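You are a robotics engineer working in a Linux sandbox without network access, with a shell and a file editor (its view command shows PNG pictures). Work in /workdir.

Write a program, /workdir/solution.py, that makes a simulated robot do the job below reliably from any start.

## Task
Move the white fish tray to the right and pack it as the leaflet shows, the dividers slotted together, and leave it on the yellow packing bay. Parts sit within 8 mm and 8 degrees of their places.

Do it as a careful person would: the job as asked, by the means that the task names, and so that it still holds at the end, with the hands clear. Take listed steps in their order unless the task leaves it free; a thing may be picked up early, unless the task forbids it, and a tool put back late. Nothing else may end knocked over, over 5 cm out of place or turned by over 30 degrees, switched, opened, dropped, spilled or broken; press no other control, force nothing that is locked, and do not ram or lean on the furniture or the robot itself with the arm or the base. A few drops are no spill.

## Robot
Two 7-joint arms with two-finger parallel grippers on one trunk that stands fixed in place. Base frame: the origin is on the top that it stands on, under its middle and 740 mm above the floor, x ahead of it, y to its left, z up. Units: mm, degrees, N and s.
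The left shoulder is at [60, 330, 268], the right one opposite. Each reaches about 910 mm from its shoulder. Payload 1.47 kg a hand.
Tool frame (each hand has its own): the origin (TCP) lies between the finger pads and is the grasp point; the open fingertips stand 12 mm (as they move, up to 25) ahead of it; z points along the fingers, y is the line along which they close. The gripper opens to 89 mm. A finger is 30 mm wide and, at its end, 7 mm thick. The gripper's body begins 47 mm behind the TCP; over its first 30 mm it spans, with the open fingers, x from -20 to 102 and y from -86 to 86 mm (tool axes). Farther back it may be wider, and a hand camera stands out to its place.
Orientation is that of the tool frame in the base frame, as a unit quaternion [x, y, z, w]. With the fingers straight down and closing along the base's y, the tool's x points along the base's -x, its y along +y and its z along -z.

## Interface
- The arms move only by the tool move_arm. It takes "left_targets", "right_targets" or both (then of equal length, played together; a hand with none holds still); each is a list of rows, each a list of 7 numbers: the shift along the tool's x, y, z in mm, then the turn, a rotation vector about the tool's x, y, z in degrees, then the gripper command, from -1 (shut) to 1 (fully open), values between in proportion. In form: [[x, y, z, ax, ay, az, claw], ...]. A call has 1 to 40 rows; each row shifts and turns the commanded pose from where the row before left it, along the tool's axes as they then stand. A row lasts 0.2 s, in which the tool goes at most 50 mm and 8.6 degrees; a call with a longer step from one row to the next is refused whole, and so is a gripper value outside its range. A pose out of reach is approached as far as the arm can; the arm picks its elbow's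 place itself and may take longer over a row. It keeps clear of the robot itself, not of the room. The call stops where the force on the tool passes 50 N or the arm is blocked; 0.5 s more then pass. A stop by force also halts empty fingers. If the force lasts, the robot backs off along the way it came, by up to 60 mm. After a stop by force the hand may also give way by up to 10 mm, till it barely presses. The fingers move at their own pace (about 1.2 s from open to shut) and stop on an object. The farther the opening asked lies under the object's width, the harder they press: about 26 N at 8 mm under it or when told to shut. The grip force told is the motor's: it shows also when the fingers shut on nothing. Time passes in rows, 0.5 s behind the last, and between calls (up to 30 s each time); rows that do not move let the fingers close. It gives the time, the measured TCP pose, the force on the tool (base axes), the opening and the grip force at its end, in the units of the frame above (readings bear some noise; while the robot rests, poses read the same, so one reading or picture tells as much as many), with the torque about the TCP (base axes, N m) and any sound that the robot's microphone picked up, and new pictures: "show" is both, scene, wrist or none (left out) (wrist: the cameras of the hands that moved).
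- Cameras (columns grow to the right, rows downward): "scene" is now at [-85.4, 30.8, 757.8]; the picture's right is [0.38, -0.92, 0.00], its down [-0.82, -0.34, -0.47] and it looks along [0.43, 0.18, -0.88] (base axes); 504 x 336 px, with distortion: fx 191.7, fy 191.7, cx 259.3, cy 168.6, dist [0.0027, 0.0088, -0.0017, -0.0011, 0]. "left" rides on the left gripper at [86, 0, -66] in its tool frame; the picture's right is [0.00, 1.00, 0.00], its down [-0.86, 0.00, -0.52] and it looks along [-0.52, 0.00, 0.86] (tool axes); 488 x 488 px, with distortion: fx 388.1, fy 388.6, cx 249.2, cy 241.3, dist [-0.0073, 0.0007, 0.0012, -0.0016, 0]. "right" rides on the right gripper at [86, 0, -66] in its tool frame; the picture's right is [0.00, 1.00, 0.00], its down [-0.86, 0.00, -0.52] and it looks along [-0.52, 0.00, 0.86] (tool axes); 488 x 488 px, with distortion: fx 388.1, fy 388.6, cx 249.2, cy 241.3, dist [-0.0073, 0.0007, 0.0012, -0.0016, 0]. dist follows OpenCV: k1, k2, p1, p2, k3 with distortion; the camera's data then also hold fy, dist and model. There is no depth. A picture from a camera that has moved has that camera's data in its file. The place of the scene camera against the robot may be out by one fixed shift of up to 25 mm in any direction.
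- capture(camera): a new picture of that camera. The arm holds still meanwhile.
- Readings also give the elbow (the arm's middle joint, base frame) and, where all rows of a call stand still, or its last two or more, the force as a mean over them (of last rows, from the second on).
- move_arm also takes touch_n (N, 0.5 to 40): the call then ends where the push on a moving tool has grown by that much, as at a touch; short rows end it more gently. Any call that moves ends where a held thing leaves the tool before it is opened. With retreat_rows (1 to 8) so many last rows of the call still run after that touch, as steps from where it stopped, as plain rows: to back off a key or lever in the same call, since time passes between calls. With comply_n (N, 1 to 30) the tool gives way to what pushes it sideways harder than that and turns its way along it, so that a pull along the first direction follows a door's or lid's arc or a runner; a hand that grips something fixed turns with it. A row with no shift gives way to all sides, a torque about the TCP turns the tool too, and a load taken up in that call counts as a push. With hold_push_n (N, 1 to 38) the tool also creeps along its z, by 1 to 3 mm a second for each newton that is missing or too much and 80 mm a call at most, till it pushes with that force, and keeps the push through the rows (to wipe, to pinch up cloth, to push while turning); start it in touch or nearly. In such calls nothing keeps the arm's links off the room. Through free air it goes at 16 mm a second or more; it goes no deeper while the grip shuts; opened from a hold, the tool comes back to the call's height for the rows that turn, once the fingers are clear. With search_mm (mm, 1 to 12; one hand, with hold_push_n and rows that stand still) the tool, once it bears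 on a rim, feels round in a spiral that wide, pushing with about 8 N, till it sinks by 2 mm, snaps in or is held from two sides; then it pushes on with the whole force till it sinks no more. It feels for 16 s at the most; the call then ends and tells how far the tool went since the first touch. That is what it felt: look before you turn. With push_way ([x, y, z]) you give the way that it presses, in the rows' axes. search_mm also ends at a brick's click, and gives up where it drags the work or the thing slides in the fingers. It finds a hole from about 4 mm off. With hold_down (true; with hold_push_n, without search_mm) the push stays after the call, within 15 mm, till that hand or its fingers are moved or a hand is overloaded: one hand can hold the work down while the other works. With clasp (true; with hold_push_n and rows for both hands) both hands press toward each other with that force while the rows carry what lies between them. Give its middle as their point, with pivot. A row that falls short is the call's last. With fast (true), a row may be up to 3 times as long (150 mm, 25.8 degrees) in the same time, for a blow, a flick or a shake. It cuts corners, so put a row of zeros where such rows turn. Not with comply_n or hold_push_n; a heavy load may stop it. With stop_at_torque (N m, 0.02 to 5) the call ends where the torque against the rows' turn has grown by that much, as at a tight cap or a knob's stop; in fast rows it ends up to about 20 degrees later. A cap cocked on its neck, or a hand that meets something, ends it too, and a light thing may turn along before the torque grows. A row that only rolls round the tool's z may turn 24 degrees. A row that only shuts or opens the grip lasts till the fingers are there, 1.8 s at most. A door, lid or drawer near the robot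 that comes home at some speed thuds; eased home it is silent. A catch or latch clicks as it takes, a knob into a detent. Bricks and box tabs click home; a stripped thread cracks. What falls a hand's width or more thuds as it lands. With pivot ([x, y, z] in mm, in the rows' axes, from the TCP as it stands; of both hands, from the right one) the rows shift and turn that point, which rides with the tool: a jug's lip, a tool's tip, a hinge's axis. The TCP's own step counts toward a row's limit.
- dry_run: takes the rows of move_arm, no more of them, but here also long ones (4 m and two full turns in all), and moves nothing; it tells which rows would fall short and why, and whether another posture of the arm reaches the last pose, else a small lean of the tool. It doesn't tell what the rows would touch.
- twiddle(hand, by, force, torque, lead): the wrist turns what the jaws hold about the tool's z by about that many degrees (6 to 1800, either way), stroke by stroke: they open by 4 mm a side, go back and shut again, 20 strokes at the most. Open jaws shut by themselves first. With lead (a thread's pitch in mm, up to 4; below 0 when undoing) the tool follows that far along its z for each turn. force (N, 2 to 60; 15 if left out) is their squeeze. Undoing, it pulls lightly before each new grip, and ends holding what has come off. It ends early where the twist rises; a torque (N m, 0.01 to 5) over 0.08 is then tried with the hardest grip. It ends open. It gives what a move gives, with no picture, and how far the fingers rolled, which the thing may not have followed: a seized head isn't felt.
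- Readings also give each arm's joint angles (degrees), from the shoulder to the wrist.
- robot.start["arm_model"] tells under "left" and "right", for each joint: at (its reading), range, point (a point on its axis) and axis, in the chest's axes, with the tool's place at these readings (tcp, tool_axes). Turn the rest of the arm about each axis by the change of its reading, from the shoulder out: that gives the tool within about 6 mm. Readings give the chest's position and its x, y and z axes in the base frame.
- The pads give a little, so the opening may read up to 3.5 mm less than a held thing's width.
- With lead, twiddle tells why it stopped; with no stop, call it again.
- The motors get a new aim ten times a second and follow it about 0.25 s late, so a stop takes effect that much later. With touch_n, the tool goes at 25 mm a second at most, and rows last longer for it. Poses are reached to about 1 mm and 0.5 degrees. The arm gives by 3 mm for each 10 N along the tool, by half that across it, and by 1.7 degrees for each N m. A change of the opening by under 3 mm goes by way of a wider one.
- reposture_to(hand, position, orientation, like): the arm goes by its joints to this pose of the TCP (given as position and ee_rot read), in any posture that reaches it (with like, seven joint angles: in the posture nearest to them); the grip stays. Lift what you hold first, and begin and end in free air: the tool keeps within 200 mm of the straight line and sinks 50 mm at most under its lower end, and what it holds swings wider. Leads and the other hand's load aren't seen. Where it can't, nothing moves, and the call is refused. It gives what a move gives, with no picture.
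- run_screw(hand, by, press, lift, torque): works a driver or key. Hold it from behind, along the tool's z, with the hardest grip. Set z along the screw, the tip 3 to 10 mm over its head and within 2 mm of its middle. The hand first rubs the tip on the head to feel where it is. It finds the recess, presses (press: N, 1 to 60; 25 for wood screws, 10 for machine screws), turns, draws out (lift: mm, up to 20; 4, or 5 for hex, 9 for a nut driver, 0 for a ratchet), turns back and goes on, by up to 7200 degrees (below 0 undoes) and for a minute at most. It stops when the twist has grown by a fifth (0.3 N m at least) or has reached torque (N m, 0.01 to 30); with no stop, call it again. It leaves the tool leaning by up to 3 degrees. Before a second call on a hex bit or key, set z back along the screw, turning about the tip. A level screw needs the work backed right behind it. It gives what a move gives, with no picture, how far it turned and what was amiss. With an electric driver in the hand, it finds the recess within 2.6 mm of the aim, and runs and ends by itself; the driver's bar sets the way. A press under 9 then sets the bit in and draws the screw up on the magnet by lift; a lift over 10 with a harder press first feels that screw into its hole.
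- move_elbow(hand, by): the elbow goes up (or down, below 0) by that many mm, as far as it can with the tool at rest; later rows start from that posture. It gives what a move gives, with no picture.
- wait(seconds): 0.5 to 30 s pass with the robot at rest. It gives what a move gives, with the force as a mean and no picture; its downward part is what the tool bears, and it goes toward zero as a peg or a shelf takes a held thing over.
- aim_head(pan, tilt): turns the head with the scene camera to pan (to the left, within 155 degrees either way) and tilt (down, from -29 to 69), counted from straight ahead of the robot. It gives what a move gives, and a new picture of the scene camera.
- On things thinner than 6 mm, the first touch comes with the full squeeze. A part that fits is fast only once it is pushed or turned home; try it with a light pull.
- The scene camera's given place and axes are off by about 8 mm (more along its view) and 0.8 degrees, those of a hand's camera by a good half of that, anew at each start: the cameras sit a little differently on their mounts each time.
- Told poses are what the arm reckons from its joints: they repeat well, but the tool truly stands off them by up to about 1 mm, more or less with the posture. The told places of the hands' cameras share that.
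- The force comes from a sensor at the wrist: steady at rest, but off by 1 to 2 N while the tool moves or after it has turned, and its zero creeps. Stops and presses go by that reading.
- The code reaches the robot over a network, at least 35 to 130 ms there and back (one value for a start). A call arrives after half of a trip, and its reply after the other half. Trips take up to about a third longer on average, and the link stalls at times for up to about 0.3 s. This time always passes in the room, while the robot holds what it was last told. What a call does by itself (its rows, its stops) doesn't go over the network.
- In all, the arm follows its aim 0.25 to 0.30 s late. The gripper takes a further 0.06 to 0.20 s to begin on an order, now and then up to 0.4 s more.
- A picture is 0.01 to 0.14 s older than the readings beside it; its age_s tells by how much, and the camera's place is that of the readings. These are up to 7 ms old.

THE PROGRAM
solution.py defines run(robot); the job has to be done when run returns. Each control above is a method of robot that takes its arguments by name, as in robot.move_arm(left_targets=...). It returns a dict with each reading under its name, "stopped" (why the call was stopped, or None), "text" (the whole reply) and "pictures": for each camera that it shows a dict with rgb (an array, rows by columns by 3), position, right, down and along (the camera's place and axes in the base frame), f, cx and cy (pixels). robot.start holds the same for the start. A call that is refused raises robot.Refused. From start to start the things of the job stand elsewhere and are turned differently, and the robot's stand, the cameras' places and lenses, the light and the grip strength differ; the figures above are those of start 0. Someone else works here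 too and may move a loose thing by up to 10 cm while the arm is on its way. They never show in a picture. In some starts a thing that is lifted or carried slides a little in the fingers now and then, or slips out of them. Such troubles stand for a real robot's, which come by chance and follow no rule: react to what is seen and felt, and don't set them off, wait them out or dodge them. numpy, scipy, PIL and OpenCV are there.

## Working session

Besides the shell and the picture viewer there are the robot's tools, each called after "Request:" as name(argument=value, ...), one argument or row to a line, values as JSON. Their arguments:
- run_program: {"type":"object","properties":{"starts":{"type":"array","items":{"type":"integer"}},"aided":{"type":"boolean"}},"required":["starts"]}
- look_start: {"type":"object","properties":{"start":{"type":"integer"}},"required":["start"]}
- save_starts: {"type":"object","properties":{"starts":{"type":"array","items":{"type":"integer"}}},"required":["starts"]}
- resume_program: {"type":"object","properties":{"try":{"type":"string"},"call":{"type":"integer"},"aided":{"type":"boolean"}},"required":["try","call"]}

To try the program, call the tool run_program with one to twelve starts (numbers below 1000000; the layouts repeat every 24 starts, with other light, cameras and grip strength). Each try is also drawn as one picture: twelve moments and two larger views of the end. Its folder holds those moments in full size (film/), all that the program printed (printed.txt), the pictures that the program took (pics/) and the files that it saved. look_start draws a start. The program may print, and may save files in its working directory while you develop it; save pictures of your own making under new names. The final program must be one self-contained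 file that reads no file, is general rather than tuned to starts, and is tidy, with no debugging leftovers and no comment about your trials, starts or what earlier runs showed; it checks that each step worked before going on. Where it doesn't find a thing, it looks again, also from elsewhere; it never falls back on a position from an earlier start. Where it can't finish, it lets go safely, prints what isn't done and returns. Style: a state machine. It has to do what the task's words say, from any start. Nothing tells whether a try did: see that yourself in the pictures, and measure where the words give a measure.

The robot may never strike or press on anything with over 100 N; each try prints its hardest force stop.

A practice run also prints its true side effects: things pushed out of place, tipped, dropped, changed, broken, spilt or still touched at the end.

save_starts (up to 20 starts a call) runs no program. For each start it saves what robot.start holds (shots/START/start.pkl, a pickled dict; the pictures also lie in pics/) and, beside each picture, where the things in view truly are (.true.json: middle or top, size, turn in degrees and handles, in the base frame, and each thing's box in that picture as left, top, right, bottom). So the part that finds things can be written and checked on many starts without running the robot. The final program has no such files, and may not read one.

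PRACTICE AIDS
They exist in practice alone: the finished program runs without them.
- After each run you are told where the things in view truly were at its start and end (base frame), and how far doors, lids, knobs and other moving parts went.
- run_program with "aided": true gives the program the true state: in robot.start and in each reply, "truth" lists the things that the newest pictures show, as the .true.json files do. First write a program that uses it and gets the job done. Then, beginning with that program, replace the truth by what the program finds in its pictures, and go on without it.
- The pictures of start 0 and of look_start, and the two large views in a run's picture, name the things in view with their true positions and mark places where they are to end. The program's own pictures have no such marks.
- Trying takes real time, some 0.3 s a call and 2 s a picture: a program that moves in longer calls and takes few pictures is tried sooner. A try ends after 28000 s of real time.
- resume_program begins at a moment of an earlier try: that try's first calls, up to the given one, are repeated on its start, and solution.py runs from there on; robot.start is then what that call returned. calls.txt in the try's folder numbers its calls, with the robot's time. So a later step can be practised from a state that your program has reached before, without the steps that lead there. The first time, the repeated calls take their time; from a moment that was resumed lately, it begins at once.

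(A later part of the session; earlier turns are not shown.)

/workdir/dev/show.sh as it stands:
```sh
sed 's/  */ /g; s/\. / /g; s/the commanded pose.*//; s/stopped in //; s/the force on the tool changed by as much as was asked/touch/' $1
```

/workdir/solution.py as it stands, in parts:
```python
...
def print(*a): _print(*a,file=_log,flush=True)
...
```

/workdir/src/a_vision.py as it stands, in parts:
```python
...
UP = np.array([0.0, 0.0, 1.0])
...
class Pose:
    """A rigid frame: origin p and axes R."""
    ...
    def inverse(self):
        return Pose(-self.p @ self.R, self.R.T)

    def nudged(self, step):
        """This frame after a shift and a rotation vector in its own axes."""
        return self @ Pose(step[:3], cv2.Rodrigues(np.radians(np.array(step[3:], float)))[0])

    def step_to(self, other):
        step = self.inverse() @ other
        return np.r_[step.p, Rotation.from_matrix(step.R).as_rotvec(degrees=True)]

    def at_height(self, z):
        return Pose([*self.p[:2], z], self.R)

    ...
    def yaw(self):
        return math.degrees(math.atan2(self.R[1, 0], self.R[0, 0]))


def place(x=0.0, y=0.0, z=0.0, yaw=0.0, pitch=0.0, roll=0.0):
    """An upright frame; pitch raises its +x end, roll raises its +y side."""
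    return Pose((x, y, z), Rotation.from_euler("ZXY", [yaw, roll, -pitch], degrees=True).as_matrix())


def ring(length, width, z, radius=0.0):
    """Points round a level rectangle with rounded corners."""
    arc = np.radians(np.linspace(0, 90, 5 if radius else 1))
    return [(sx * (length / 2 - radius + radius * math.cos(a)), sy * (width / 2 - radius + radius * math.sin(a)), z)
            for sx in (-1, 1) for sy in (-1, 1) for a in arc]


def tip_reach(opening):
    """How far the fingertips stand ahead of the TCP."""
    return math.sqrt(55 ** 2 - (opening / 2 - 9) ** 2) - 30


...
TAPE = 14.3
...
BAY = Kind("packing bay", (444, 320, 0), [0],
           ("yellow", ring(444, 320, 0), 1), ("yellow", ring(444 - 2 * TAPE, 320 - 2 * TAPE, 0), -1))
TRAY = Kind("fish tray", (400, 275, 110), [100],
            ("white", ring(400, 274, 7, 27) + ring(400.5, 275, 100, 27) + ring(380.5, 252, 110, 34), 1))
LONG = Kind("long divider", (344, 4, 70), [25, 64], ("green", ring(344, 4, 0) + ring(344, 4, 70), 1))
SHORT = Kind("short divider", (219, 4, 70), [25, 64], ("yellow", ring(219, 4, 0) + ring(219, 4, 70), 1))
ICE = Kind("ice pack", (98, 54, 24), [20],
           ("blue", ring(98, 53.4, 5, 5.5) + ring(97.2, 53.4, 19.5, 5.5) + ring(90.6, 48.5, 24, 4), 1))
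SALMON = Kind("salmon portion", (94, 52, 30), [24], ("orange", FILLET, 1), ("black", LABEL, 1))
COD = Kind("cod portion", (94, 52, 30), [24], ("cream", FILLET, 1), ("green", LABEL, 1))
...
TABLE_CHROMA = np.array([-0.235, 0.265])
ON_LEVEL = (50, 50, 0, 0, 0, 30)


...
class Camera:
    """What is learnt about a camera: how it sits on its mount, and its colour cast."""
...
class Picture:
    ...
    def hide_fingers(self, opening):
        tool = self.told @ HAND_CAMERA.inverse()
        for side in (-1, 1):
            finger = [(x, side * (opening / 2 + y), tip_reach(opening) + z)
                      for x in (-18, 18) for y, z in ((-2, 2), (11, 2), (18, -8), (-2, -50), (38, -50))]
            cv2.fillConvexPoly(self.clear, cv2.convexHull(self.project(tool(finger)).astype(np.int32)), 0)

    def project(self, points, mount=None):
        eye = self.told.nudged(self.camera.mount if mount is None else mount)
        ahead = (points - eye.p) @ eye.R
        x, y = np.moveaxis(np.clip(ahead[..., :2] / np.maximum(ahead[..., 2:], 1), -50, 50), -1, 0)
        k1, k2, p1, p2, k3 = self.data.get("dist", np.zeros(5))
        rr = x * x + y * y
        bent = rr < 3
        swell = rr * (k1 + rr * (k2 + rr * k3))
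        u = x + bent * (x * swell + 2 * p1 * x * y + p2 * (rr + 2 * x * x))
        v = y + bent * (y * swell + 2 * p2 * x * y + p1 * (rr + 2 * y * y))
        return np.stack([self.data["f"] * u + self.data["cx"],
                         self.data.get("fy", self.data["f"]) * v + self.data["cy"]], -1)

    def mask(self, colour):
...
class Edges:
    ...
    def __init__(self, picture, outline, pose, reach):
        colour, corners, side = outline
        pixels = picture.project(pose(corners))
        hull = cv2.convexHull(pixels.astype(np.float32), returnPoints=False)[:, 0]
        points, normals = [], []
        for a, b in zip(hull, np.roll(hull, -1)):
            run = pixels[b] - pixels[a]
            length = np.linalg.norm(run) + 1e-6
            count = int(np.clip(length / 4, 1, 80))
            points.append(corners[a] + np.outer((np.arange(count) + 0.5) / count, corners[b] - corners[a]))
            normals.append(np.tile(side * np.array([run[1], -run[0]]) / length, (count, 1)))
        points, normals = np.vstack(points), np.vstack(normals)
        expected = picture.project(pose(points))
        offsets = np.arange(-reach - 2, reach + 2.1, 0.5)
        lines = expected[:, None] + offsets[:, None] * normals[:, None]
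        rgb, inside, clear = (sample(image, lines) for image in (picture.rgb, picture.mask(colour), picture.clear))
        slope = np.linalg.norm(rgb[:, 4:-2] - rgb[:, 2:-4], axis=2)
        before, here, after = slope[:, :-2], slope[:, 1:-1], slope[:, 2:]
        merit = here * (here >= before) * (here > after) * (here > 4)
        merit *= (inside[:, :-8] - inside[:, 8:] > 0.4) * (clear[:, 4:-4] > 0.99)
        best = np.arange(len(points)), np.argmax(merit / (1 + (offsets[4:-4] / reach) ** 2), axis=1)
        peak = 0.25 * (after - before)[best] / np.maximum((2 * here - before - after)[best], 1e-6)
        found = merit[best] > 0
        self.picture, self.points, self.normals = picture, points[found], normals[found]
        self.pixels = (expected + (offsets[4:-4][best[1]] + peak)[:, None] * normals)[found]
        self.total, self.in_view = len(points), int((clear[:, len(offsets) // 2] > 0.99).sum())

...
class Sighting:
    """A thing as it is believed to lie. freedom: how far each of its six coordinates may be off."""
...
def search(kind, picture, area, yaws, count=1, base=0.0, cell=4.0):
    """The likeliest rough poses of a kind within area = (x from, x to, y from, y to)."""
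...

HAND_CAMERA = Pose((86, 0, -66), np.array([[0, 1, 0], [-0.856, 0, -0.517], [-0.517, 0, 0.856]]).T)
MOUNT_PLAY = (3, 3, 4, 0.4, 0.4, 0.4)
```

```bash
cd /workdir; python3 - <<'E'
s=open('src/a_vision.py').read()
s=s.replace('''

HAND_CAMERA = Pose((86, 0, -66), np.array([[0, 1, 0], [-0.856, 0, -0.517], [-0.517, 0, 0.856]]).T)
MOUNT_PLAY = (3, 3, 4, 0.4, 0.4, 0.4)
''','')
s=s.replace('''ON_LEVEL = (50, 50, 0, 0, 0, 30)
''','''HAND_CAMERA = Pose((86, 0, 66), np.array([[0, -1, 0], [-0.856, 0, 0.517], [-0.517, 0, -0.856]]).T)
MOUNT_PLAY = (3, 3, 4, 0.4, 0.4, 0.4)
ON_LEVEL = (50, 50, 0, 0, 0, 30)
''')
s=s.replace('''        tool = self.told @ HAND_CAMERA.inverse()''','''        hand = self.told @ HAND_CAMERA.inverse()''')
s=s.replace('''tip_reach(opening) + z)
                      for x in (-18, 18) for y, z in ((-2, 2), (11, 2), (18, -8), (-2, -50), (38, -50))]''','''z - tip_reach(opening))
                      for x in (-17, 17) for y, z in ((-1, -1), (9, -1), (16, 8), (-1, 50), (36, 50))]''')
s=s.replace('self.project(tool(finger))','self.project(hand(finger))')
s=s.replace('count = int(np.clip(length / 4, 1, 80))','count = int(np.clip(max(length / 4, min(length, 24 / len(hull))), 1, 80))')
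s=s.replace('''    def project(self, points, mount=None):''','''    def ignore_tape(self, bay):
        """Takes the bay's tape out of the yellow mask, so that it cannot pass for a divider."""
        length, width = BAY.size[0] - TAPE, BAY.size[1] - TAPE
        rims = [self.project(bay(ring(length + grow, width + grow, 0)))[[0, 1, 3, 2]] for grow in (TAPE + 6, -TAPE - 6)]
        cv2.fillPoly(self.mask("yellow"), np.round(rims).astype(np.int32), 0)
        return self

    def project(self, points, mount=None):''')
open('src/a_vision.py','w').write(s)
E
cat > src/b_arm.py <<'E'


# ---------------------------------------------------------------- arms

FLIP = np.array([1.0, -1.0, -1.0])
FULL_OPENING = 88.9


class Setback(Exception):
    """A step did not work out."""


def viewpoint(target, distance, yaw=0.0, pitch=20.0, roll=0.0):
    """The hand pose from which its camera looks at the target."""
    hand = place(yaw=yaw, pitch=pitch, roll=roll)
    return hand + (np.asarray(target, float) - (hand @ HAND_CAMERA)(distance * UP))


class Arm:
    """One arm. Its hand frame is the tool frame turned over: x toward the camera, z up the wrist."""

    def __init__(self, robot, side):
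        self.robot, self.side = robot, side
        self.camera = Camera()
        self.asked_opening = FULL_OPENING
        self.read(robot.start)

    def read(self, reply):
        axes = Rotation.from_quat(reply[self.side + "_ee_rot"]).as_matrix()
        self.pose = Pose(reply[self.side + "_position"], axes * FLIP)
        self.opening = reply[self.side + "_gripper_width"]
        self.squeeze = reply[self.side + "_grip_force"]
        return reply.get("stopped")

    def play(self, steps, **options):
        claw = min(1.0, 2 * self.asked_opening / FULL_OPENING - 1)
        rows = [[*map(float, step * np.tile(FLIP, 2)), float(claw)] for step in steps]
        for first in range(0, len(rows), 40):
            stopped = self.read(self.robot.move_arm(**{self.side + "_targets": rows[first:first + 40]}, **options))
            if stopped:
                return stopped
        return None

    def steps(self, goals, stride, swing):
        poses = [self.pose]
        for goal in goals:
            start = poses[-1]
            whole = start.step_to(goal)
            count = max(1, math.ceil(np.linalg.norm(whole[:3]) / stride), math.ceil(np.linalg.norm(whole[3:]) / swing))
            poses += [start.nudged(whole * i / count) for i in range(1, count + 1)]
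        return [a.step_to(b) for a, b in zip(poses, poses[1:])]

    def is_at(self, goal, distance, angle):
        rest = self.pose.step_to(goal)
        return np.linalg.norm(rest[:3]) < distance and np.linalg.norm(rest[3:]) < angle

    def move(self, *goals, stride=35.0, swing=7.0, exact=False):
        """Goes through free air by way of the goals."""
        stopped = self.play(self.steps(goals, stride, swing))
        for _ in range(2):
            if stopped or self.is_at(goals[-1], *((0.4, 0.25) if exact else (5, 2))):
                break
            stopped = self.play(self.steps(goals[-1:], stride, swing))
        if stopped:
            raise Setback(stopped)
        if not self.is_at(goals[-1], *((2, 1.5) if exact else (25, 6))):
            raise Setback(f"the {self.side} arm does not reach its goal")

    def feel(self, *goals, stride=3.0, swing=2.0, force=4.0):
        """Goes gently by way of the goals; False if the hand meets something on the way."""
        for goal in goals:
            touched = None
            while stopped := self.play(self.steps([goal], stride, swing), touch_n=force):
                if "as was asked" not in stopped:
                    raise Setback(stopped)
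                if touched is not None and np.linalg.norm(self.pose.p - goal.p) > touched - 1.5:
                    return False
                touched, stride = np.linalg.norm(self.pose.p - goal.p), min(stride, 1.5)
        return True

    def rise(self, height):
        if self.pose.p[2] < height:
            self.move(self.pose.at_height(height), stride=20)

    def unwind(self, goal):
        """Goes to the goal by the joints, ending with the elbow up and the forearm untwisted."""
        sign = -1 if self.side == "left" else 1
        bearing = math.degrees(math.atan2(goal.p[1] + sign * SHOULDER[1], goal.p[0] - SHOULDER[0]))
        try:
            self.read(self.robot.reposture_to(
                hand=self.side, position=goal.p.tolist(), orientation=Rotation.from_matrix(goal.R * FLIP).as_quat().tolist(),
                like=[sign * bearing, -15, 0, 120, 0, 75, sign * (bearing - goal.yaw)]))
        except self.robot.Refused:
            self.move(goal)

    def grip(self, opening):
        self.asked_opening = opening
        stopped = self.play([np.zeros(6)] * 2)
        if stopped:
            raise Setback(stopped)

    def look(self):
        return Picture(self.robot.capture(camera=self.side)["pictures"][self.side], self.camera, self.opening)
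E
cat > src/c_job.py <<'E'


# ---------------------------------------------------------------- the job

SHOULDER = np.array([60.0, 330.0])
FOOT_RADIUS = 82.0
FLOOR, RIM = 21.0, 110.0
SLOT, CELL_X, CELL_Y = 58.4, 116.7, 56.5
LEAFLET = [
    (LONG, place(0, 0, FLOOR)),
    (SHORT, place(SLOT, 0, FLOOR, 90)), (SHORT, place(-SLOT, 0, FLOOR, 90)),
    (ICE, place(0, -CELL_Y, FLOOR)), (ICE, place(0, CELL_Y, FLOOR)),
    (SALMON, place(CELL_X, -CELL_Y, FLOOR)), (SALMON, place(-CELL_X, CELL_Y, FLOOR)),
    (COD, place(CELL_X, CELL_Y, FLOOR)), (COD, place(-CELL_X, -CELL_Y, FLOOR)),
]
DIVIDERS = (LONG, SHORT)
TRAY_GRIP = place(0, -125, 88)
WALL = 24.0
TABLE = (60, 640, -450, 900)
CLEAR_HEIGHT = 200.0
STANDING = (50, 50, 3, 0, 0, 30)


def facing(pose, yaw=0.0):
    """Of a thing's two equal poses, end for end, the one nearer to the yaw."""
    return pose if math.cos(math.radians(pose.yaw - yaw)) >= 0 else pose @ place(yaw=180)


def around(point, reach):
    return point[0] - reach, point[0] + reach, point[1] - reach, point[1] + reach


def agree(a, b, distance, angle):
    step = a.step_to(b)
    return np.linalg.norm(step[:3]) < distance and np.linalg.norm(step[3:]) < angle


def find(kind, picture, area, count=1, least=0.5):
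    """Sightings of things of a kind that stand upright on the table, the clearest first."""
    thin = kind in DIVIDERS
    yaws = np.arange(-90, 90, 2 if thin or kind is BAY else 6)
    found = []
    for pose in search(kind, picture, area, yaws, count):
        seen = fit([Sighting(kind, pose + 3 * UP, STANDING) if thin else Sighting(kind, pose)], [picture])
        if seen.match > least and seen.in_view > 0.35:
            found.append(seen)
    return sorted(found, key=lambda seen: -seen.match)


class Job:
    """The state machine: each state is a method that returns the next one."""

    def __init__(self, robot):
        self.robot = robot
        self.left, self.right = Arm(robot, "left"), Arm(robot, "right")
        self.bay = self.berth = self.tray = None
        self.watching = False
        self.step = 0
        self.placed = {}
        self.part = self.held = None
        self.tries = {}

    def run(self):
        state = self.prepare
        while state:
            try:
                state = state()
            except (Setback, self.robot.Refused) as trouble:
                print(f"{state.__name__}: {trouble}")
                state = self.recover if self.may_try("recover", 8) else None

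    def may_try(self, what, limit):
        self.tries[what] = self.tries.get(what, 0) + 1
        return self.tries[what] <= limit

    @property
    def kind(self):
        return LEAFLET[self.step][0]

    @property
    def seat(self):
        return LEAFLET[self.step][1]

    # ---- states

    def prepare(self):
        self.left.rise(400)
        self.right.rise(330)
        self.left.unwind(place(400, 560, 380, pitch=10))
        self.right.unwind(place(380, -300, 330))
        return self.find_bay

    def find_bay(self):
        """Finds the bay, and from several views of its tape how the left camera sits."""
        for y in (250, 400, 100):
            self.left.move(viewpoint((340, y, 0), 520))
            pictures = [self.left.look()]
            rough = search(BAY, pictures[0], around((340, y), 200), np.arange(-20, 21, 2))
            if not rough:
                continue
            middle, corner = rough[0].p, rough[0]((190, 110, 0))
            for view in (viewpoint(middle, 400, 85, 0), viewpoint(corner, 290, 60, 10),
                         viewpoint(corner, 290, -40, 10), viewpoint(middle, 400, -85, 0)):
                self.left.move(view)
                pictures.append(self.left.look())
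            bay = fit([Sighting(BAY, rough[0])], pictures, (20, 12, 6, 3, 2), [self.left.camera])
            if bay.match > 0.3:
                self.bay = bay.pose
                overlap = SHOULDER[0] + FOOT_RADIUS + TRAY.size[0] / 2 - self.bay.p[0]
                self.berth = self.bay + (max(overlap, 0), 0, 0)
                return self.inspect
        raise Setback("the packing bay is not to be seen")

    def inspect(self):
        """Looks at the tray and what is in it, and picks the next thing to do."""
        picture = self.locate_tray()
        if not agree(self.tray, self.berth, 7, 2.5):
            return self.move_tray if self.may_try("tray", 5) else self.finish
        side_view = self.watch()
        fit([Sighting(TRAY, self.tray, np.zeros(6))], [side_view], cameras=[self.right.camera])
        self.placed = {}
        for self.step, (kind, seat) in enumerate(LEAFLET):
            if kind in DIVIDERS:
                seen = fit([Sighting(kind, self.tray @ seat, (1, 3, 3, 2, 1, 2))], [picture, side_view], (8, 4, 2))
            else:
                seen = fit([Sighting(kind, self.tray @ seat, (8, 8, 0, 0, 0, 8))], [picture])
            if seen.match < 0.3:
                return self.find_part if self.may_try(self.step, 4) else self.finish
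            self.placed[self.step] = seen.pose
        return self.finish

    def move_tray(self):
        """Slides the tray along the table by its wall, pinched lightly since the foam is brittle."""
        self.watching = False
        self.right.asked_opening = 50
        self.left.move(viewpoint(self.tray.p + (0, 30, 0), 540, 60, 15))
        for _ in range(4):
            aimed = self.tray
            self.right.move((aimed @ TRAY_GRIP).at_height(CLEAR_HEIGHT), (aimed @ TRAY_GRIP).at_height(RIM + 35), exact=True)
            self.track_tray(self.left.look())
            if agree(aimed, self.tray, 4, 2):
                break
        if not self.right.feel(self.tray @ TRAY_GRIP):
            raise Setback("the fingers met the tray's rim")
        self.track_tray(self.left.look())
        if not self.right.is_at(self.tray @ TRAY_GRIP, 6, 3):
            raise Setback("the tray has moved")
        self.right.grip(WALL + 6)
        self.right.grip(WALL - 2)
        short = self.berth + (8, -15, 0)
        squared = short + (0, 0.8 * (self.tray.p[1] - short.p[1]), 0)
        self.right.move(squared @ TRAY_GRIP, stride=10, swing=2)
        self.left.move(viewpoint(self.berth.p, 540, 60, 15))
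        self.right.move(short @ TRAY_GRIP, stride=12, swing=2)
        for _ in range(3):
            self.tray = (self.right.pose @ TRAY_GRIP.inverse())
            self.tray = place(*self.tray.p[:2], 0, self.tray.yaw)
            self.track_tray(self.left.look())
            if agree(self.tray, self.berth, 1.2, 0.5):
                break
            self.right.feel(self.berth @ self.tray.inverse() @ self.right.pose, swing=0.5)
        self.right.grip(50)
        self.right.rise(CLEAR_HEIGHT)
        self.watch()
        return self.inspect

    def find_part(self):
        """Looks over the table for the part that the leaflet shows next."""
        kind = self.kind
        first = (20, 190) if kind in DIVIDERS else (10, 390)
        for number, offset in enumerate([first, (90, 390), (20, 270), (-60, 420), (20, 520)]):
            target = self.bay((*offset, 0))
            view = viewpoint(target, 480, pitch=26)
            if number:
                self.left.move(view)
            else:
                self.left.unwind(view)
            found = find(kind, self.left.look().ignore_tape(self.bay), around(target, 300), 4)
            found = [s for s in found if np.any(abs(self.tray.inverse()(s.pose.p)[:2]) > (200, 137))]
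            if found:
                handy = self.tray((2 * self.seat.p[0] * (kind not in DIVIDERS), 0, 0))
                self.part = facing(min(found, key=lambda s: np.linalg.norm(s.pose.p - handy)).pose)
                return self.pick
        raise Setback(f"no {kind.name} is to be seen")

    def pick(self):
        kind, arm = self.kind, self.left
        arm.asked_opening = kind.size[1] + 14
        for _ in range(4):
            aimed = self.part
            arm.move(self.grasp().at_height(CLEAR_HEIGHT + 40), self.grasp() + (100 if kind in DIVIDERS else 70) * UP)
            picture = arm.look()
            seen = fit([Sighting(kind, aimed, (1, 5, 2, 0, 0, 2) if kind in DIVIDERS else ON_LEVEL)], [picture])
            if seen.match < 0.5:
                return self.recover
            self.part = seen.pose
            if agree(aimed, self.part, 6, 4):
                break
        grasp = self.grasp()
        arm.move(grasp + 35 * UP, stride=20, exact=True)
        if not arm.feel(grasp):
            raise Setback(f"the fingers met something beside the {kind.name}")
        arm.grip(max(kind.size[1] - 7, 0))
        if not -3 < arm.opening - kind.size[1] < 4:
            raise Setback(f"the fingers missed the {kind.name}")
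        self.held = arm.pose.inverse() @ self.part
        self.held.p[1] = 0
        arm.move(arm.pose + 25 * UP, stride=8)
        arm.move(self.part.at_height(RIM + 20) @ self.held.inverse(), stride=20)
        return self.slot_in if kind in DIVIDERS else self.lay_in

    def slot_in(self):
        """Lowers a divider past the rim askew, where its ends have room, then squares it and seats it."""
        arm = self.left
        askew = place(yaw=-10 if self.kind is LONG else -15)
        self.carry((self.tray @ self.seat).at_height(RIM + 20), exact=True)
        side_view = self.watch()
        self.track_tray(side_view)
        seen = fit([Sighting(self.kind, arm.pose @ self.held, (1, 0.5, 5, 0.2, 3, 0.2))], [side_view])
        if seen.match < 0.4:
            raise Setback(f"the {self.kind.name} is not in the hand as it should be")
        slid = (arm.pose @ self.held).step_to(seen.pose)
        self.held = self.held.nudged(slid * (1, 0, 1, 0, 1, 0))
        seat = self.tray @ self.seat
        self.carry(seat.at_height(RIM + 20) @ askew, seat.at_height(RIM + 6) @ askew, exact=True)
        way = [seat.at_height(RIM - 9) @ askew, seat.at_height(RIM - 9)]
        if not arm.feel(*(pose @ self.held.inverse() for pose in way), stride=1.5, swing=1):
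            raise Setback(f"the {self.kind.name} met the rim")
        self.carry(way[-1], exact=True)
        arm.feel(seat.at_height(FLOOR - 4) @ self.held.inverse(), stride=2, force=5)
        if (arm.pose @ self.held).p[2] > FLOOR + 3:
            raise Setback(f"the {self.kind.name} does not go home")
        self.let_go(20)
        return self.inspect

    def lay_in(self):
        """Lowers a pack as far into its cell as the knuckles allow, leaning away from the wall."""
        arm = self.left
        lean = place(roll=math.copysign(5, self.seat.p[1]))
        self.carry((self.tray @ self.seat).at_height(RIM + 20) @ lean)
        self.track_tray(self.watch())
        seen = fit([Sighting(self.kind, arm.pose @ self.held, (5, 1, 5, 1, 5, 1))], [arm.look()], (30, 16, 8, 4))
        if seen.match < 0.3:
            raise Setback(f"the {self.kind.name} is not in the hand as it should be")
        slid = (arm.pose @ self.held).step_to(seen.pose)
        self.held = self.held.nudged(slid * (1, 0, 1, 0, 1, 0))
        seat = self.tray @ self.seat @ lean
        self.carry(seat.at_height(RIM + 20), seat.at_height(RIM + 8), exact=True)
        arm.feel(seat.at_height(FLOOR + 30) @ self.held.inverse(), stride=4)
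        arm.feel(seat.at_height(FLOOR) @ self.held.inverse(), stride=1)
        if (arm.pose @ self.held).p[2] > FLOOR + 28:
            raise Setback(f"the {self.kind.name} does not go into its cell")
        arm.move(arm.pose + 3 * UP)
        self.let_go(6)
        return self.inspect

    def recover(self):
        if self.held is not None and self.left.opening > self.kind.size[1] - 3:
            return None
        self.held = None
        for arm in (self.left, self.right):
            if arm.pose.p[2] < CLEAR_HEIGHT:
                arm.grip(arm.opening + 8)
                arm.rise(CLEAR_HEIGHT)
        if not self.watching:
            self.right.move(place(380, -300, 330))
        return self.inspect if self.bay else self.find_bay

    def finish(self):
        for step, (kind, _) in enumerate(LEAFLET):
            if step not in self.placed:
                print(f"Not done: {kind.name}")
        return None

    # ---- shared moves and looks

    def locate_tray(self):
        """Finds the tray with the left camera and returns the picture that shows it."""
        self.left.asked_opening = FULL_OPENING
        spots = [self.berth.p + (0, y, 0) for y in (-220, 0, -380)]
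        for spot in ([self.tray.p] if self.tray else []) + spots:
            self.left.move(viewpoint(spot, 520, pitch=22))
            picture = self.left.look()
            try:
                self.track_tray(picture)
                return picture
            except Setback:
                continue
        raise Setback("the tray is not to be seen")

    def track_tray(self, picture):
        found = [fit([Sighting(TRAY, self.tray)], [picture])] if self.tray else []
        if not found or found[0].match < 0.6:
            found += find(TRAY, picture, (150, 520, -300, 420), least=0.4)
        best = max(found, key=lambda seen: seen.match, default=None)
        if not best or best.match < 0.4 or best.in_view < 0.6:
            raise Setback("the tray is not where it was")
        self.tray = facing(best.pose)

    def watch(self):
        """A picture of the tray from the side, by the right hand's camera."""
        if not self.watching:
            self.right.asked_opening = FULL_OPENING
            self.right.move(viewpoint(self.berth.p + 90 * UP, 480, -62, -22))
            self.watching = True
        return self.right.look()

    def grasp(self):
        """The hand's pose for gripping the part."""
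        width, height = self.kind.size[1:]
        depth, pitch = 15.0, 0.0
        if self.kind in DIVIDERS:
            gap = abs(self.tray.inverse()(self.part.p)[1]) - TRAY.size[1] / 2
            depth = np.clip(self.part.p[2] + gap - 19, 12, 24)
        elif self.seat.p[0] < 0:
            pitch = -15.0
        return self.part @ place(z=height - depth + 7, pitch=pitch) @ place(z=tip_reach(width) - 7)

    def carry(self, *poses, exact=False):
        """Moves the held part by way of the poses."""
        self.left.move(*(pose @ self.held.inverse() for pose in poses), stride=22, swing=6, exact=exact)

    def let_go(self, by):
        self.left.grip(self.left.opening + by)
        self.held = None
        self.left.move(self.left.pose + 30 * UP, stride=8)
        self.left.rise(CLEAR_HEIGHT)


def run(robot):
    Job(robot).run()
E
cat > src/z_dev.py <<'E'


# ================= development wrapper (not part of the final program)
import pickle, traceback, time as _time
np.set_printoptions(precision=1, suppress=True, linewidth=220)
_log = open('log.txt', 'w')
def log(*a): print(*a, file=_log, flush=True)
def _pp(p):
    y, r, q = Rotation.from_matrix(p.R).as_euler('ZXY', degrees=True); return str(np.r_[p.p, y, -q, r])
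class _Robot:
    def __init__(s, r): s.r = r; s.start = r.start; s.Refused = r.Refused; s.n = 0; s.k = 0; s.last = r.start; s.truth = None; s.state = ''; s.known = {}
    def __getattr__(s, name):
        def call(**kw):
            s.n += 1
            try: r = getattr(s.r, name)(**kw)
            except s.r.Refused as e:
                log(f'  #{s.n} {name} REFUSED', e); raise
            if name == 'capture':
                s.k += 1; s.truth = r.get('truth'); c = kw['camera']; f = f'snap{s.k:03d}_{c}_{s.state}.pkl'
                pickle.dump({'pic': r['pictures'][c], 'truth': s.truth, 'last': {k: v for k, v in s.last.items() if k != 'pictures'}}, open(f, 'wb'))
                log(f'  #{s.n} {f}')
                for t in s.truth or []:
                    if 'centre' in t:
                        v = np.r_[t['centre'], (t['yaw'] + 45) % 180 - 45, t['tilt']]; K = s.known.setdefault(t['name'], [])
                        if not any(abs(v - k).max() < 1.5 for k in K[-3:]): K.append(v); log('        TRUE', t['name'], v)
            elif name != 'dry_run':
                s.last = r; h = kw.get('hand') or ('left' if 'left_targets' in kw else 'right')
                p = Pose(r[h + '_position'], Rotation.from_quat(r[h + '_ee_rot']).as_matrix() * FLIP)
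                log(f'  #{s.n}', name[:4], h[0], len(kw.get(h + '_targets', [])), {k: v for k, v in kw.items() if k.endswith('_n')} or '', r['clock'], _pp(p), 'F', np.array(r[h + '_wrist_force']), 'w', r[h + '_gripper_width'], r[h + '_grip_force'], 'j', np.round(r[h + '_joint angles']).astype(int), ('STOP ' + r['stopped']) if r['stopped'] else '', {k: v for k, v in r.items() if 'sound' in k or 'heard' in k} or '')
            r = dict(r); r.pop('truth', None)
            return r
        return call
_fit = fit
def fit(sightings, pictures, *a, **k):
    g = [s.pose for s in sightings]; out = _fit(sightings, pictures, *a, **k)
    for s, g in zip(sightings, g):
        e = ''; c = s.pose((0, 0, s.kind.size[2] / 2))
        ts = [t for t in _R.truth or [] if s.kind.name in t['name']]
        if ts:
            t = min(ts, key=lambda t: np.linalg.norm(c - t.get('centre', t.get('top'))))
            e = 'ERR ' + str(np.r_[c - t.get('centre', t.get('top')), (s.pose.yaw - t['yaw'] + (0 if 'top' in t else 90)) % 180 - 90])
        log('      fit', s.kind.name, _pp(s.pose), 'step', g.step_to(s.pose), 'match %.2f view %.2f' % (s.match, s.in_view), e)
    for c in (a[1] if len(a) > 1 else k.get('cameras', ())): log('      mount', np.round(c.mount, 2).tolist())
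    return out
def _wrap(name):
    f = getattr(Job, name)
    def g(self):
        _R.state = name; log('STATE', name, 'step', self.step, 'cpu %.0f' % _time.process_time())
        try: return f(self)
        except Exception as e:
            log('SETBACK' if isinstance(e, Setback) else traceback.format_exc(), e); raise
    g.__name__ = name; setattr(Job, name, g)
_names = list(vars(Job))
for _n in _names[_names.index('prepare'):_names.index('finish') + 1]: _wrap(_n)
def run(robot):
    global _R
    _R = _Robot(robot); Job(_R).run()
E
cat > mk.sh <<'E'
#!/bin/sh
cd /workdir; if [ "$1" = final ]; then cat src/a_vision.py src/b_arm.py src/c_job.py > solution.py; else cat src/a_vision.py src/b_arm.py src/c_job.py src/z_dev.py $1 > solution.py; fi; python3 -m py_compile solution.py
E
chmod +x mk.sh; ./mk.sh
```

```text
(no output)
```

Request:
run_program(
  starts=[0],
  aided=true,
)

```text
start 0: the program ran to its end; ended at 162 s after 112 calls; force stops 0; side effects: none; picture: runs/011_start0/film.png
truly, at the start (base frame, mm): yellow packing bay top [315.0, 275.0, 0.0], turned 90.0 degrees; white fish tray middle [318.0, -71.0, 55.0], turned -171.0 degrees; long divider middle [336.0, 452.0, 35.0], turned -177.0 degrees; short divider middle [335.0, 505.0, 41.0], turned -180.0 degrees; short divider middle [335.0, 539.0, 41.0], turned -180.0 degrees; salmon portion middle [475.0, 602.0, 15.0], turned 172.0 degrees; cod portion middle [322.0, 745.0, 15.0], turned -171.0 degrees; small ice pack middle [459.0, 733.0, 12.0], turned 160.0 degrees; cod portion middle [340.0, 609.0, 15.0], turned -168.0 degrees
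truly, at the end (base frame, mm): yellow packing bay top [315.0, 275.0, 0.0], turned 90.0 degrees; white fish tray middle [342.0, 273.0, 55.0], turned -180.0 degrees; long divider middle [336.0, 452.0, 35.0], turned -177.0 degrees; short divider middle [335.0, 505.0, 41.0], turned -180.0 degrees; short divider middle [335.0, 539.0, 41.0], turned -180.0 degrees; salmon portion middle [475.0, 602.0, 15.0], turned 172.0 degrees; cod portion middle [322.0, 745.0, 15.0], turned -171.0 degrees; small ice pack middle [459.0, 733.0, 12.0], turned 160.0 degrees; salmon portion middle [177.0, 612.0, 15.0], turned -178.0 degrees; cod portion middle [340.0, 609.0, 15.0], turned -168.0 degrees; small ice pack middle [184.0, 740.0, 12.0], turned -176.0 degrees
pick: the fingers met something beside the long divider
pick: the fingers met something beside the long divider
pick: the fingers met something beside the long divider
pick: the fingers met something beside the long divider
Not done: long divider
Not done: short divider
Not done: short divider
Not done: ice pack
Not done: ice pack
Not done: salmon portion
Not done: salmon portion
Not done: cod portion
Not done: cod portion
```

```bash
cd /workdir; head -105 runs/011_start0/log.txt | cut -c1-190 | sed 's/  */ /g; s/the force on the tool changed by as much as was asked/touch/'
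```

```text
STATE prepare step 0 cpu 1
 #1 move l 4 1.4 [375.5 472.8 400.2 180. -0. 0. ] F [-0.2 0.1 0. ] w 88.8 0.0 j [-36 -24 9 112 4 92 152] 
 #2 move r 5 3.0 [480.3 94.2 329.2 180. 0.1 0. ] F [-0.1 0.2 -0.6] w 88.8 0.1 j [ 42 26 5 65 -2 89 -134] 
 #3 repo l 0 7.4 [400.1 559.9 380.3 -0.2 10. 0.1] F [1.9 1.9 4.5] w 88.8 0.0 j [-32 -19 -4 114 5 78 -37] 
 #4 repo r 0 10.9 [ 379.5 -300.2 330. -0.1 0.1 0.1] F [-1. 0.6 -0.3] w 88.8 0.0 j [ 4 -31 1 129 1 82 5] 
STATE find_bay step 0 cpu 1
 #5 move l 9 13.4 [383.5 250.3 419.4 0.4 20. 0.2] F [1.7 2.3 4.9] w 88.8 0.0 j [-23 -48 23 126 18 79 -4] 
 #6 snap001_left_find_bay.pkl
 TRUE white fish tray [318. -71. 55. 9. 0.]
 TRUE long divider [336. 452. 35. 3. 0.]
 TRUE short divider [335. 505. 41. 0. 0.]
 TRUE short divider [335. 539. 41. 0. 0.]
 TRUE salmon portion [475. 602. 15. -8. 0.]
 TRUE cod portion [322. 745. 15. 9. 0.]
 TRUE small ice pack [459. 733. 12. -20. 0.]
 TRUE salmon portion [177. 612. 15. 2. 0.]
 TRUE cod portion [340. 609. 15. 12. 0.]
 #7 move l 13 16.9 [323.8 395.8 275.4 84.7 -0.5 0.1] F [1.5 0.8 3.3] w 88.8 0.0 j [-53 -48 28 143 20 82 48] 
 #8 snap002_left_find_bay.pkl
 TRUE leaflet [ 3. 650. 133. 91. 0.]
 #9 move l 7 19.0 [520.2 413.8 190.9 60.2 10. -0.1] F [1.3 1.7 3.6] w 88.8 0.2 j [-65 -4 57 128 -6 48 56] 
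 #10 snap003_left_find_bay.pkl
 #11 move l 15 22.6 [528.3 365.3 190.9 -40.4 9.8 0.4] F [1.5 1.6 4. ] w 88.8 0.0 j [-49 -3 41 128 12 48 -55] 
 #12 snap004_left_find_bay.pkl
 #13 move l 9 25.1 [325.1 156.3 277.8 -84.4 0.3 0.2] F [1.2 1. 3.3] w 88.8 0.2 j [-22 -46 40 136 28 82 -79] 
 #14 snap005_left_find_bay.pkl
 TRUE small ice pack [184. 740. 12. 4. 0.]
 fit packing bay [315.6 275. 0. 0.1 -0. 0. ] step [ 1.6 -1. 0. 0. 0. 0.1] match 0.94 view 0.66 ERR [0.6 0. 0. 0.1]
 mount [-0.64, -1.45, -0.1, 0.07, 0.08, -0.44]
STATE inspect step 0 cpu 2
 #15 move l 13 29.1 [370.3 54.4 419.1 -0. 21.7 -0.2] F [1.9 1.8 4.7] w 88.8 0.0 j [-45 -62 48 111 44 91 3] 
 #16 snap006_left_inspect.pkl
 fit fish tray [318.1 -70.6 0. 8.8 -0. 0. ] step [-0.2 -2.6 0. 0. 0. 2.8] match 0.98 view 0.73 ERR [ 0.1 0.4 -0. -0.2]
STATE move_tray step 0 cpu 2
 #17 move l 9 31.9 [360.8 32.8 433.5 60.1 15.1 0.2] F [1.2 2.5 3.7] w 88.8 0.0 j [-68 -61 54 83 43 118 62] 
 #18 move r 7 33.9 [ 337.4 -194.3 145.6 8.8 -0. -0.2] F [-0.9 0.9 -0.1] w 50.1 0.0 j [ 13 -26 14 156 8 50 11] 
 #19 move r 1 34.6 [ 337. -194.7 144.1 8.8 -0.1 0.4] F [-1.3 0.9 -0.3] w 50.1 0.2 j [ 13 -26 13 156 8 50 11] 
 #20 move r 1 35.4 [ 336.9 -193.8 145.3 8.8 0.1 -0.2] F [-1. 0.5 -0.3] w 50.1 0.0 j [ 13 -26 14 156 8 50 12] 
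 #21 snap007_left_move_tray.pkl
 fit fish tray [318.4 -71.9 0. 8.9 -0. 0. ] step [ 0.1 -1.3 0. 0. 0. 0.1] match 0.88 view 0.96 ERR [ 0.4 -0.9 -0. -0.1]
 #22 move r 20 {'touch_n': 4.0} 40.1 [ 337.3 -195.5 87.3 8.8 -0. -0.2] F [-0.1 0.3 0.1] w 50.1 0.0 j [ 12 -17 15 160 7 37 12] 
 #23 snap008_left_move_tray.pkl
 fit fish tray [318.4 -71.9 0. 8.9 -0. 0. ] step [ 0. -0. 0. 0. 0. -0.] match 0.85 view 0.96 ERR [ 0.4 -0.9 -0. -0.1]
 #24 move r 2 41.8 [ 337.2 -195.5 87.3 8.8 -0. -0.2] F [-0.3 0.3 0.3] w 30.0 0.1 j [ 12 -17 15 160 7 37 12] 
 #25 move r 2 43.0 [ 337.2 -195.6 87.3 8.8 -0. -0.2] F [-0.5 0.3 0.4] w 24.0 4.7 j [ 12 -17 15 160 7 37 12] 
 #26 move r 7 45.0 [ 351.1 -130.4 88.1 0.1 0.1 0.1] F [ 0.1 0. -0.1] w 24.0 4.7 j [ 13 -8 22 152 6 36 30] 
 #27 move l 10 47.6 [385. 347.5 432.7 59.8 15. 0.1] F [1.2 2.1 3.6] w 88.8 0.0 j [-70 -53 38 114 25 96 25] 
 #28 move r 23 52.7 [350.4 133.7 88.4 0.1 0.1 0.1] F [ 0. -0.1 -0.1] w 24.0 4.4 j [ 33 27 27 109 -16 48 69] 
 #29 snap009_left_move_tray.pkl
 TRUE white fish tray [350. 259. 55. 0. 0.]
 fit fish tray [350.4 257.9 0. 0.1 -0. 0. ] step [ 0.1 -1. 0. 0. 0. 0. ] match 0.78 view 0.98 ERR [ 0.4 -1.1 0. 0.1]
 #30 move r 7 {'touch_n': 4.0} 54.8 [341.7 151.4 88.6 0.1 0.1 0.2] F [ 0.3 0. -0.4] w 24.0 4.9 j [ 36 29 27 106 -17 49 71] 
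 #31 snap010_left_move_tray.pkl
 TRUE white fish tray [342. 277. 56. 0. 0.]
 fit fish tray [342. 275.7 0. 0.1 -0. 0. ] step [ 0.4 -1. 0. 0. 0. -0. ] match 0.90 view 0.98 ERR [-0. -1.3 -1. 0.1]
 #32 move r 2 56.5 [341.7 151.4 88.5 0.1 0.1 0.2] F [0.2 0.1 0.1] w 49.5 0.2 j [ 36 29 27 106 -17 49 71] 
 #33 move r 6 58.3 [341.8 151.2 200.6 0.1 0.1 0.2] F [ 0.1 0.3 -0.2] w 49.5 0.0 j [ 34 20 30 99 -11 64 67] 
 #34 move r 10 60.9 [473.1 28.3 349.3 -62.5 -22. -0.1] F [0.1 0.4 0.3] w 88.5 0.1 j [16 12 18 87 18 81 93] 
 #35 snap011_right_move_tray.pkl
STATE inspect step 0 cpu 3
 #36 move l 9 63.4 [369.4 275.6 420.1 0.2 22.1 -0.2] F [1.5 2.1 4.2] w 88.8 0.0 j [-41 -58 26 129 30 84 -20] 
 #37 snap012_left_inspect.pkl
 fit fish tray [342.3 277.5 0. 0.1 -0. 0. ] step [ 0.3 1.8 0. 0. 0. -0. ] match 0.92 view 1.00 ERR [0.3 0.5 0. 0.1]
 #38 snap013_right_inspect.pkl
 fit fish tray [342.3 277.5 0. 0.1 -0. 0. ] step [0. 0. 0. 0. 0. 0.] match 0.83 view 1.00 ERR [0.3 0.5 0. 0.1]
 mount [-0.9, -5.08, -2.11, -0.66, -0.6, -0.99]
 fit long divider [342.3 277.5 21. 0.1 -0. 0. ] step [0. 0. 0. 0. 0. 0.] match 0.00 view 1.00 ERR [ 6.3 -174.5 21. -2.9]
STATE find_part step 0 cpu 3
 #39 repo l 0 65.7 [330. 465. 381.4 0. 25.9 0.1] F [1.7 2.1 4.2] w 88.8 0.0 j [-41 -52 2 140 19 72 -42] 
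 #40 snap014_left_find_part.pkl
 fit long divider [336.6 451.9 -1.3 3.2 -0. 0. ] step [-10.9 -0.4 -4.3 0. 0. -0.8] match 0.96 view 1.00 ERR [ 0.6 -0.1 -1.3 0.2]
 fit long divider [132.1 438.9 2. 3.9 -0. 0. ] step [40.7 -6.1 -1. 0. 0. 3.9] match 0.57 view 0.66 ERR [-203.9 -13.1 2. 0.9]
 fit long divider [589.2 463.6 1.3 2.3 -0. 0. ] step [-14.5 -4.5 -1.7 0. 0. -1.7] match 0.53 view 0.49 ERR [253.2 11.6 1.3 -0.7]
 fit long divider [133.3 439. 2.2 3.9 -0. 0. ] step [43.4 8. -0.8 0. 0. -4.1] match 0.56 view 0.66 ERR [-202.7 -13. 2.2 0.9]
STATE pick step 0 cpu 4
 #41 move l 7 68.4 [337. 451.1 176.9 3.3 0.1 -0.1] F [1.6 1.2 4.8] w 18.0 0.0 j [-43 -32 19 153 12 58 -30] 
 #42 snap015_left_pick.pkl
 fit long divider [336.6 452.4 -0.5 3.1 -0. 0. ] step [-0. 0.4 0.8 0. 0. -0.1] match 0.98 view 0.74 ERR [ 0.6 0.4 -0.5 0.1]
 #43 move l 4 70.0 [336.8 452. 111. 2.7 -0. -0.2] F [1.5 1.4 4.6] w 18.0 0.0 j [-43 -23 20 160 12 43 -30] 
 #44 move l 1 71.6 [336.5 453. 111.3 3.2 -0.1 0.3] F [1.8 1.5 5. ] w 18.0 0.0 j [-43 -23 21 160 11 43 -29] 
 #45 move l 1 72.4 [336. 452.7 111.2 3.2 0.1 -0.1] F [1.6 1.4 4.9] w 18.0 0.1 j [-43 -23 20 160 12 43 -30] 
 #46 move l 12 {'touch_n': 4.0} 75.5 [335.9 452.9 79. 3.2 -0. -0.2] F [-0.6 0.3 0.8] w 18.0 0.0 j [-43 -17 21 162 11 35 -29] STOP stopped in row 12 (left hand): the force on the
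 #47 move l 2 {'touch_n': 4.0} 76.7 [336.9 452.3 78.9 3.2 0.1 -0.2] F [0.1 0.3 1.2] w 18.0 0.0 j [-43 -17 21 162 11 35 -29] STOP stopped in row 2 (left hand): the force on the tool
SETBACK the fingers met something beside the long divider
STATE recover step 0 cpu 4
 #48 move l 2 77.8 [336.9 452.3 79.2 3.2 -0. 0. ] F [0. 0.6 1.2] w 26.1 0.0 j [-43 -17 21 161 11 35 -28] 
 #49 move l 7 79.8 [335.9 452.5 199.9 3.2 0. 0.2] F [ 0.4 -0.3 -0.2] w 26.1 0.0 j [-41 -34 16 151 10 62 -29] 
STATE inspect step 0 cpu 4
 #50 move l 9 82.2 [369.9 277.1 420.3 -0.4 22.1 -0. ] F [-0.4 0.7 -0.1] w 88.8 0.0 j [-32 -54 22 130 24 80 -14] 
 #51 snap016_left_inspect.pkl
 TRUE white fish tray [342. 272. 55. 0. 0.]
 fit fish tray [342.8 272.7 0. 0. -0. 0. ] step [ 0.5 -4.7 0. 0. 0. -0.1] match 0.92 view 1.00 ERR [0.8 0.7 0. 0. ]
 #52 snap017_right_inspect.pkl
 fit fish tray [342.8 272.7 0. 0. -0. 0. ] step [0. 0. 0. 0. 0. 0.] match 0.83 view 1.00 ERR [0.8 0.7 0. 0. ]
 mount [-1.02, -4.9, -2.23, -0.64, -0.59, -0.96]
 fit long divider [342.8 272.7 21. 0. -0. 0. ] step [0. 0. 0. 0. 0. 0.] match 0.00 view 1.00 ERR [ 6.8 -179.3 21. -3. ]
STATE find_part step 0 cpu 4
 #53 repo l 0 84.6 [330.1 464.5 381.3 0.1 25.9 -0.1] F [-0.1 0.8 -0.2] w 88.8 0.0 j [-41 -52 2 140 19 72 -42] 
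 #54 snap018_left_find_part.pkl
 fit long divider [336.5 451.8 -0.4 3.2 -0. 0. ] step [-7. -0.8 -3.4 0. 0. -0.8] match 0.96 view 1.00 ERR [ 0.5 -0.2 -0.4 0.2]
 fit long divider [120.3 437.9 2.1 4. -0. 0. ] step [32.9 -7.1 -0.9 0. 0. 4. ] match 0.54 view 0.62 ERR [-215.7 -14.1 2.1 1. ]
 fit long divider [586.1 463.2 1.6 2.2 -0. 0. ] step [-13.7 -4.9 -1.4 0. 0. -1.8] match 0.51 view 0.49 ERR [250.1 11.2 1.6 -0.8]
 fit long divider [100.8 436.4 2.1 4.1 -0. 0. ] step [22.7 8.3 -0.9 0. 0. -3.9] match 0.48 view 0.57 ERR [-235.2 -15.6 2.1 1.1]
STATE pick step 0 cpu 5
 #55 move l 7 88.1 [336.9 452.8 171.6 3.2 0.3 0.1] F [-0.1 -0.1 -0.1] w 18.0 0.1 j [-43 -32 19 154 12 56 -30] 
```

```bash
cd /workdir; cat > dev/p1.py <<'E'
def run(robot):
    global _R
    _R=_Robot(robot); j=Job(_R); j.prepare(); a=j.left
    a.move(place(340,275,150)); C=a.pose
    def do(steps,tag,**k):
        nonlocal C
        steps=[np.array(s,float) for s in steps]; b=a.pose; m=b
        for s in steps: C=C.nudged(s); m=m.nudged(s)
        a.play(steps,**k); log('T',tag,'cum',np.round(C.step_to(a.pose),2).tolist(),'inc',np.round(m.step_to(a.pose),2).tolist())
    for i in range(6): do([[0,.3,0,0,0,0]],'small')
    for i in range(3): do([[0,0,0,0,0,0]],'zero')
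    for i in range(8): do([[0,0,10*(-1)**i,0,0,0]]*2,'updown')
    for i in range(6): do([[0,0,-2,0,0,0]]*4,'touch',touch_n=6)
    for i in range(6): do([[0,25*(-1)**i,0,0,0,0]]*4,'side')
E
./mk.sh dev/p1.py
```

```text
(no output)
```

Request:
run_program(
  starts=[0],
  aided=true,
)

```text
start 0: the program ran to its end; ended at 45 s after 34 calls; force stops 0; side effects: none; picture: runs/012_start0/film.png
truly, at the start (base frame, mm): yellow packing bay top [315.0, 275.0, 0.0], turned 90.0 degrees; white fish tray middle [318.0, -71.0, 55.0], turned -171.0 degrees; long divider middle [336.0, 452.0, 35.0], turned -177.0 degrees; short divider middle [335.0, 505.0, 41.0], turned -180.0 degrees; short divider middle [335.0, 539.0, 41.0], turned -180.0 degrees; salmon portion middle [475.0, 602.0, 15.0], turned 172.0 degrees; cod portion middle [322.0, 745.0, 15.0], turned -171.0 degrees; small ice pack middle [459.0, 733.0, 12.0], turned 160.0 degrees; cod portion middle [340.0, 609.0, 15.0], turned -168.0 degrees
truly, at the end (base frame, mm): yellow packing bay top [315.0, 275.0, 0.0], turned 90.0 degrees; white fish tray middle [318.0, -71.0, 55.0], turned -171.0 degrees; long divider middle [336.0, 452.0, 35.0], turned -177.0 degrees; short divider middle [335.0, 505.0, 41.0], turned -180.0 degrees; short divider middle [335.0, 539.0, 41.0], turned -180.0 degrees; salmon portion middle [475.0, 602.0, 15.0], turned 172.0 degrees; cod portion middle [322.0, 745.0, 15.0], turned -171.0 degrees; small ice pack middle [459.0, 733.0, 12.0], turned 160.0 degrees; salmon portion middle [177.0, 612.0, 15.0], turned -178.0 degrees; cod portion middle [340.0, 609.0, 15.0], turned -168.0 degrees; small ice pack middle [184.0, 740.0, 12.0], turned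 -176.0 degrees
```

```bash
cd /workdir; grep '^T' runs/012_start0/log.txt
```

```text
T small cum [0.3, 0.4, 0.1, -0.23, 0.0, 0.0] inc [0.3, 0.4, 0.1, -0.23, 0.0, 0.0]
T small cum [0.3, 0.1, 0.1, -0.23, 0.0, 0.0] inc [0.0, -0.3, 0.0, 0.0, 0.0, 0.0]
T small cum [0.3, -0.2, 0.1, -0.23, 0.0, 0.0] inc [0.0, -0.3, 0.0, 0.0, 0.0, 0.0]
T small cum [0.3, -0.5, 0.1, -0.23, 0.0, 0.0] inc [0.0, -0.3, 0.0, 0.0, 0.0, 0.0]
T small cum [1.0, 0.4, -0.3, -0.23, 0.0, 0.0] inc [0.7, 0.9, -0.4, 0.0, 0.0, 0.0]
T small cum [1.0, 0.1, -0.3, -0.23, 0.0, 0.0] inc [0.0, -0.3, 0.0, 0.0, 0.0, 0.0]
T zero cum [1.0, 0.1, -0.3, -0.11, 0.0, 0.0] inc [0.0, 0.0, 0.0, 0.11, 0.0, 0.0]
T zero cum [1.0, 0.1, -0.3, -0.11, 0.0, 0.0] inc [0.0, 0.0, 0.0, 0.0, 0.0, 0.0]
T zero cum [1.0, 0.1, -0.3, -0.23, 0.0, 0.0] inc [0.0, 0.0, 0.0, -0.11, 0.0, 0.0]
T updown cum [0.5, 0.54, 0.3, -0.23, -0.11, 0.0] inc [-0.5, 0.36, 0.6, -0.0, -0.11, -0.0]
T updown cum [0.2, 0.3, 0.2, -0.11, 0.0, 0.0] inc [-0.34, -0.16, -0.1, 0.11, 0.11, 0.0]
T updown cum [0.7, 0.14, 1.5, -0.23, -0.23, 0.0] inc [0.5, -0.2, 1.3, -0.11, -0.23, 0.0]
T updown cum [0.9, 0.4, -0.0, -0.11, 0.0, 0.0] inc [0.11, 0.34, -1.5, 0.11, 0.23, 0.0]
T updown cum [0.2, -0.46, 0.6, -0.23, -0.11, 0.0] inc [-0.7, -0.9, 0.6, -0.11, -0.11, 0.0]
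T updown cum [0.9, 0.2, 0.2, -0.23, 0.0, 0.0] inc [0.66, 0.74, -0.4, 0.0, 0.11, 0.0]
T updown cum [0.2, 0.44, 0.2, -0.23, -0.11, 0.0] inc [-0.7, 0.16, 0.0, -0.0, -0.11, -0.0]
T updown cum [0.6, 0.2, 0.7, -0.23, 0.0, 0.0] inc [0.36, -0.16, 0.5, 0.0, 0.11, 0.0]
T touch cum [0.4, 0.48, -0.2, -0.23, 0.0, 0.0] inc [-0.2, 0.32, -0.9, 0.0, 0.0, 0.0]
T touch cum [0.9, 0.27, 0.7, -0.11, 0.0, 0.0] inc [0.5, -0.19, 0.9, 0.11, 0.0, 0.0]
T touch cum [0.6, -0.15, 0.1, -0.11, 0.0, 0.0] inc [-0.3, -0.4, -0.6, 0.0, 0.0, 0.0]
T touch cum [0.9, 0.14, -0.1, -0.11, 0.0, 0.0] inc [0.3, 0.3, -0.2, 0.0, 0.0, 0.0]
T touch cum [0.2, 0.42, -0.2, -0.11, 0.0, 0.0] inc [-0.7, 0.3, -0.1, 0.0, 0.0, 0.0]
T touch cum [1.1, 0.1, -0.1, -0.11, 0.0, 0.0] inc [0.9, -0.3, 0.1, 0.0, 0.0, 0.0]
T side cum [0.6, 1.2, -0.51, -0.34, 0.0, 0.0] inc [-0.5, 1.1, -0.2, -0.23, 0.0, 0.0]
T side cum [0.8, -0.2, 0.2, 0.0, -0.11, 0.0] inc [0.2, -1.4, 0.09, 0.34, -0.11, -0.0]
T side cum [0.4, 0.41, 0.6, -0.34, 0.0, 0.0] inc [-0.4, 0.6, 0.4, -0.34, 0.11, 0.0]
T side cum [1.1, -0.1, -0.0, -0.11, 0.0, 0.0] inc [0.7, -0.5, -1.2, 0.23, 0.0, 0.0]
T side cum [0.4, 0.71, 0.59, -0.34, -0.11, 0.0] inc [-0.7, 0.8, 0.8, -0.23, -0.11, 0.0]
T side cum [0.2, -0.2, 0.1, 0.0, 0.0, 0.0] inc [-0.2, -0.9, -1.1, 0.34, 0.11, -0.0]
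```

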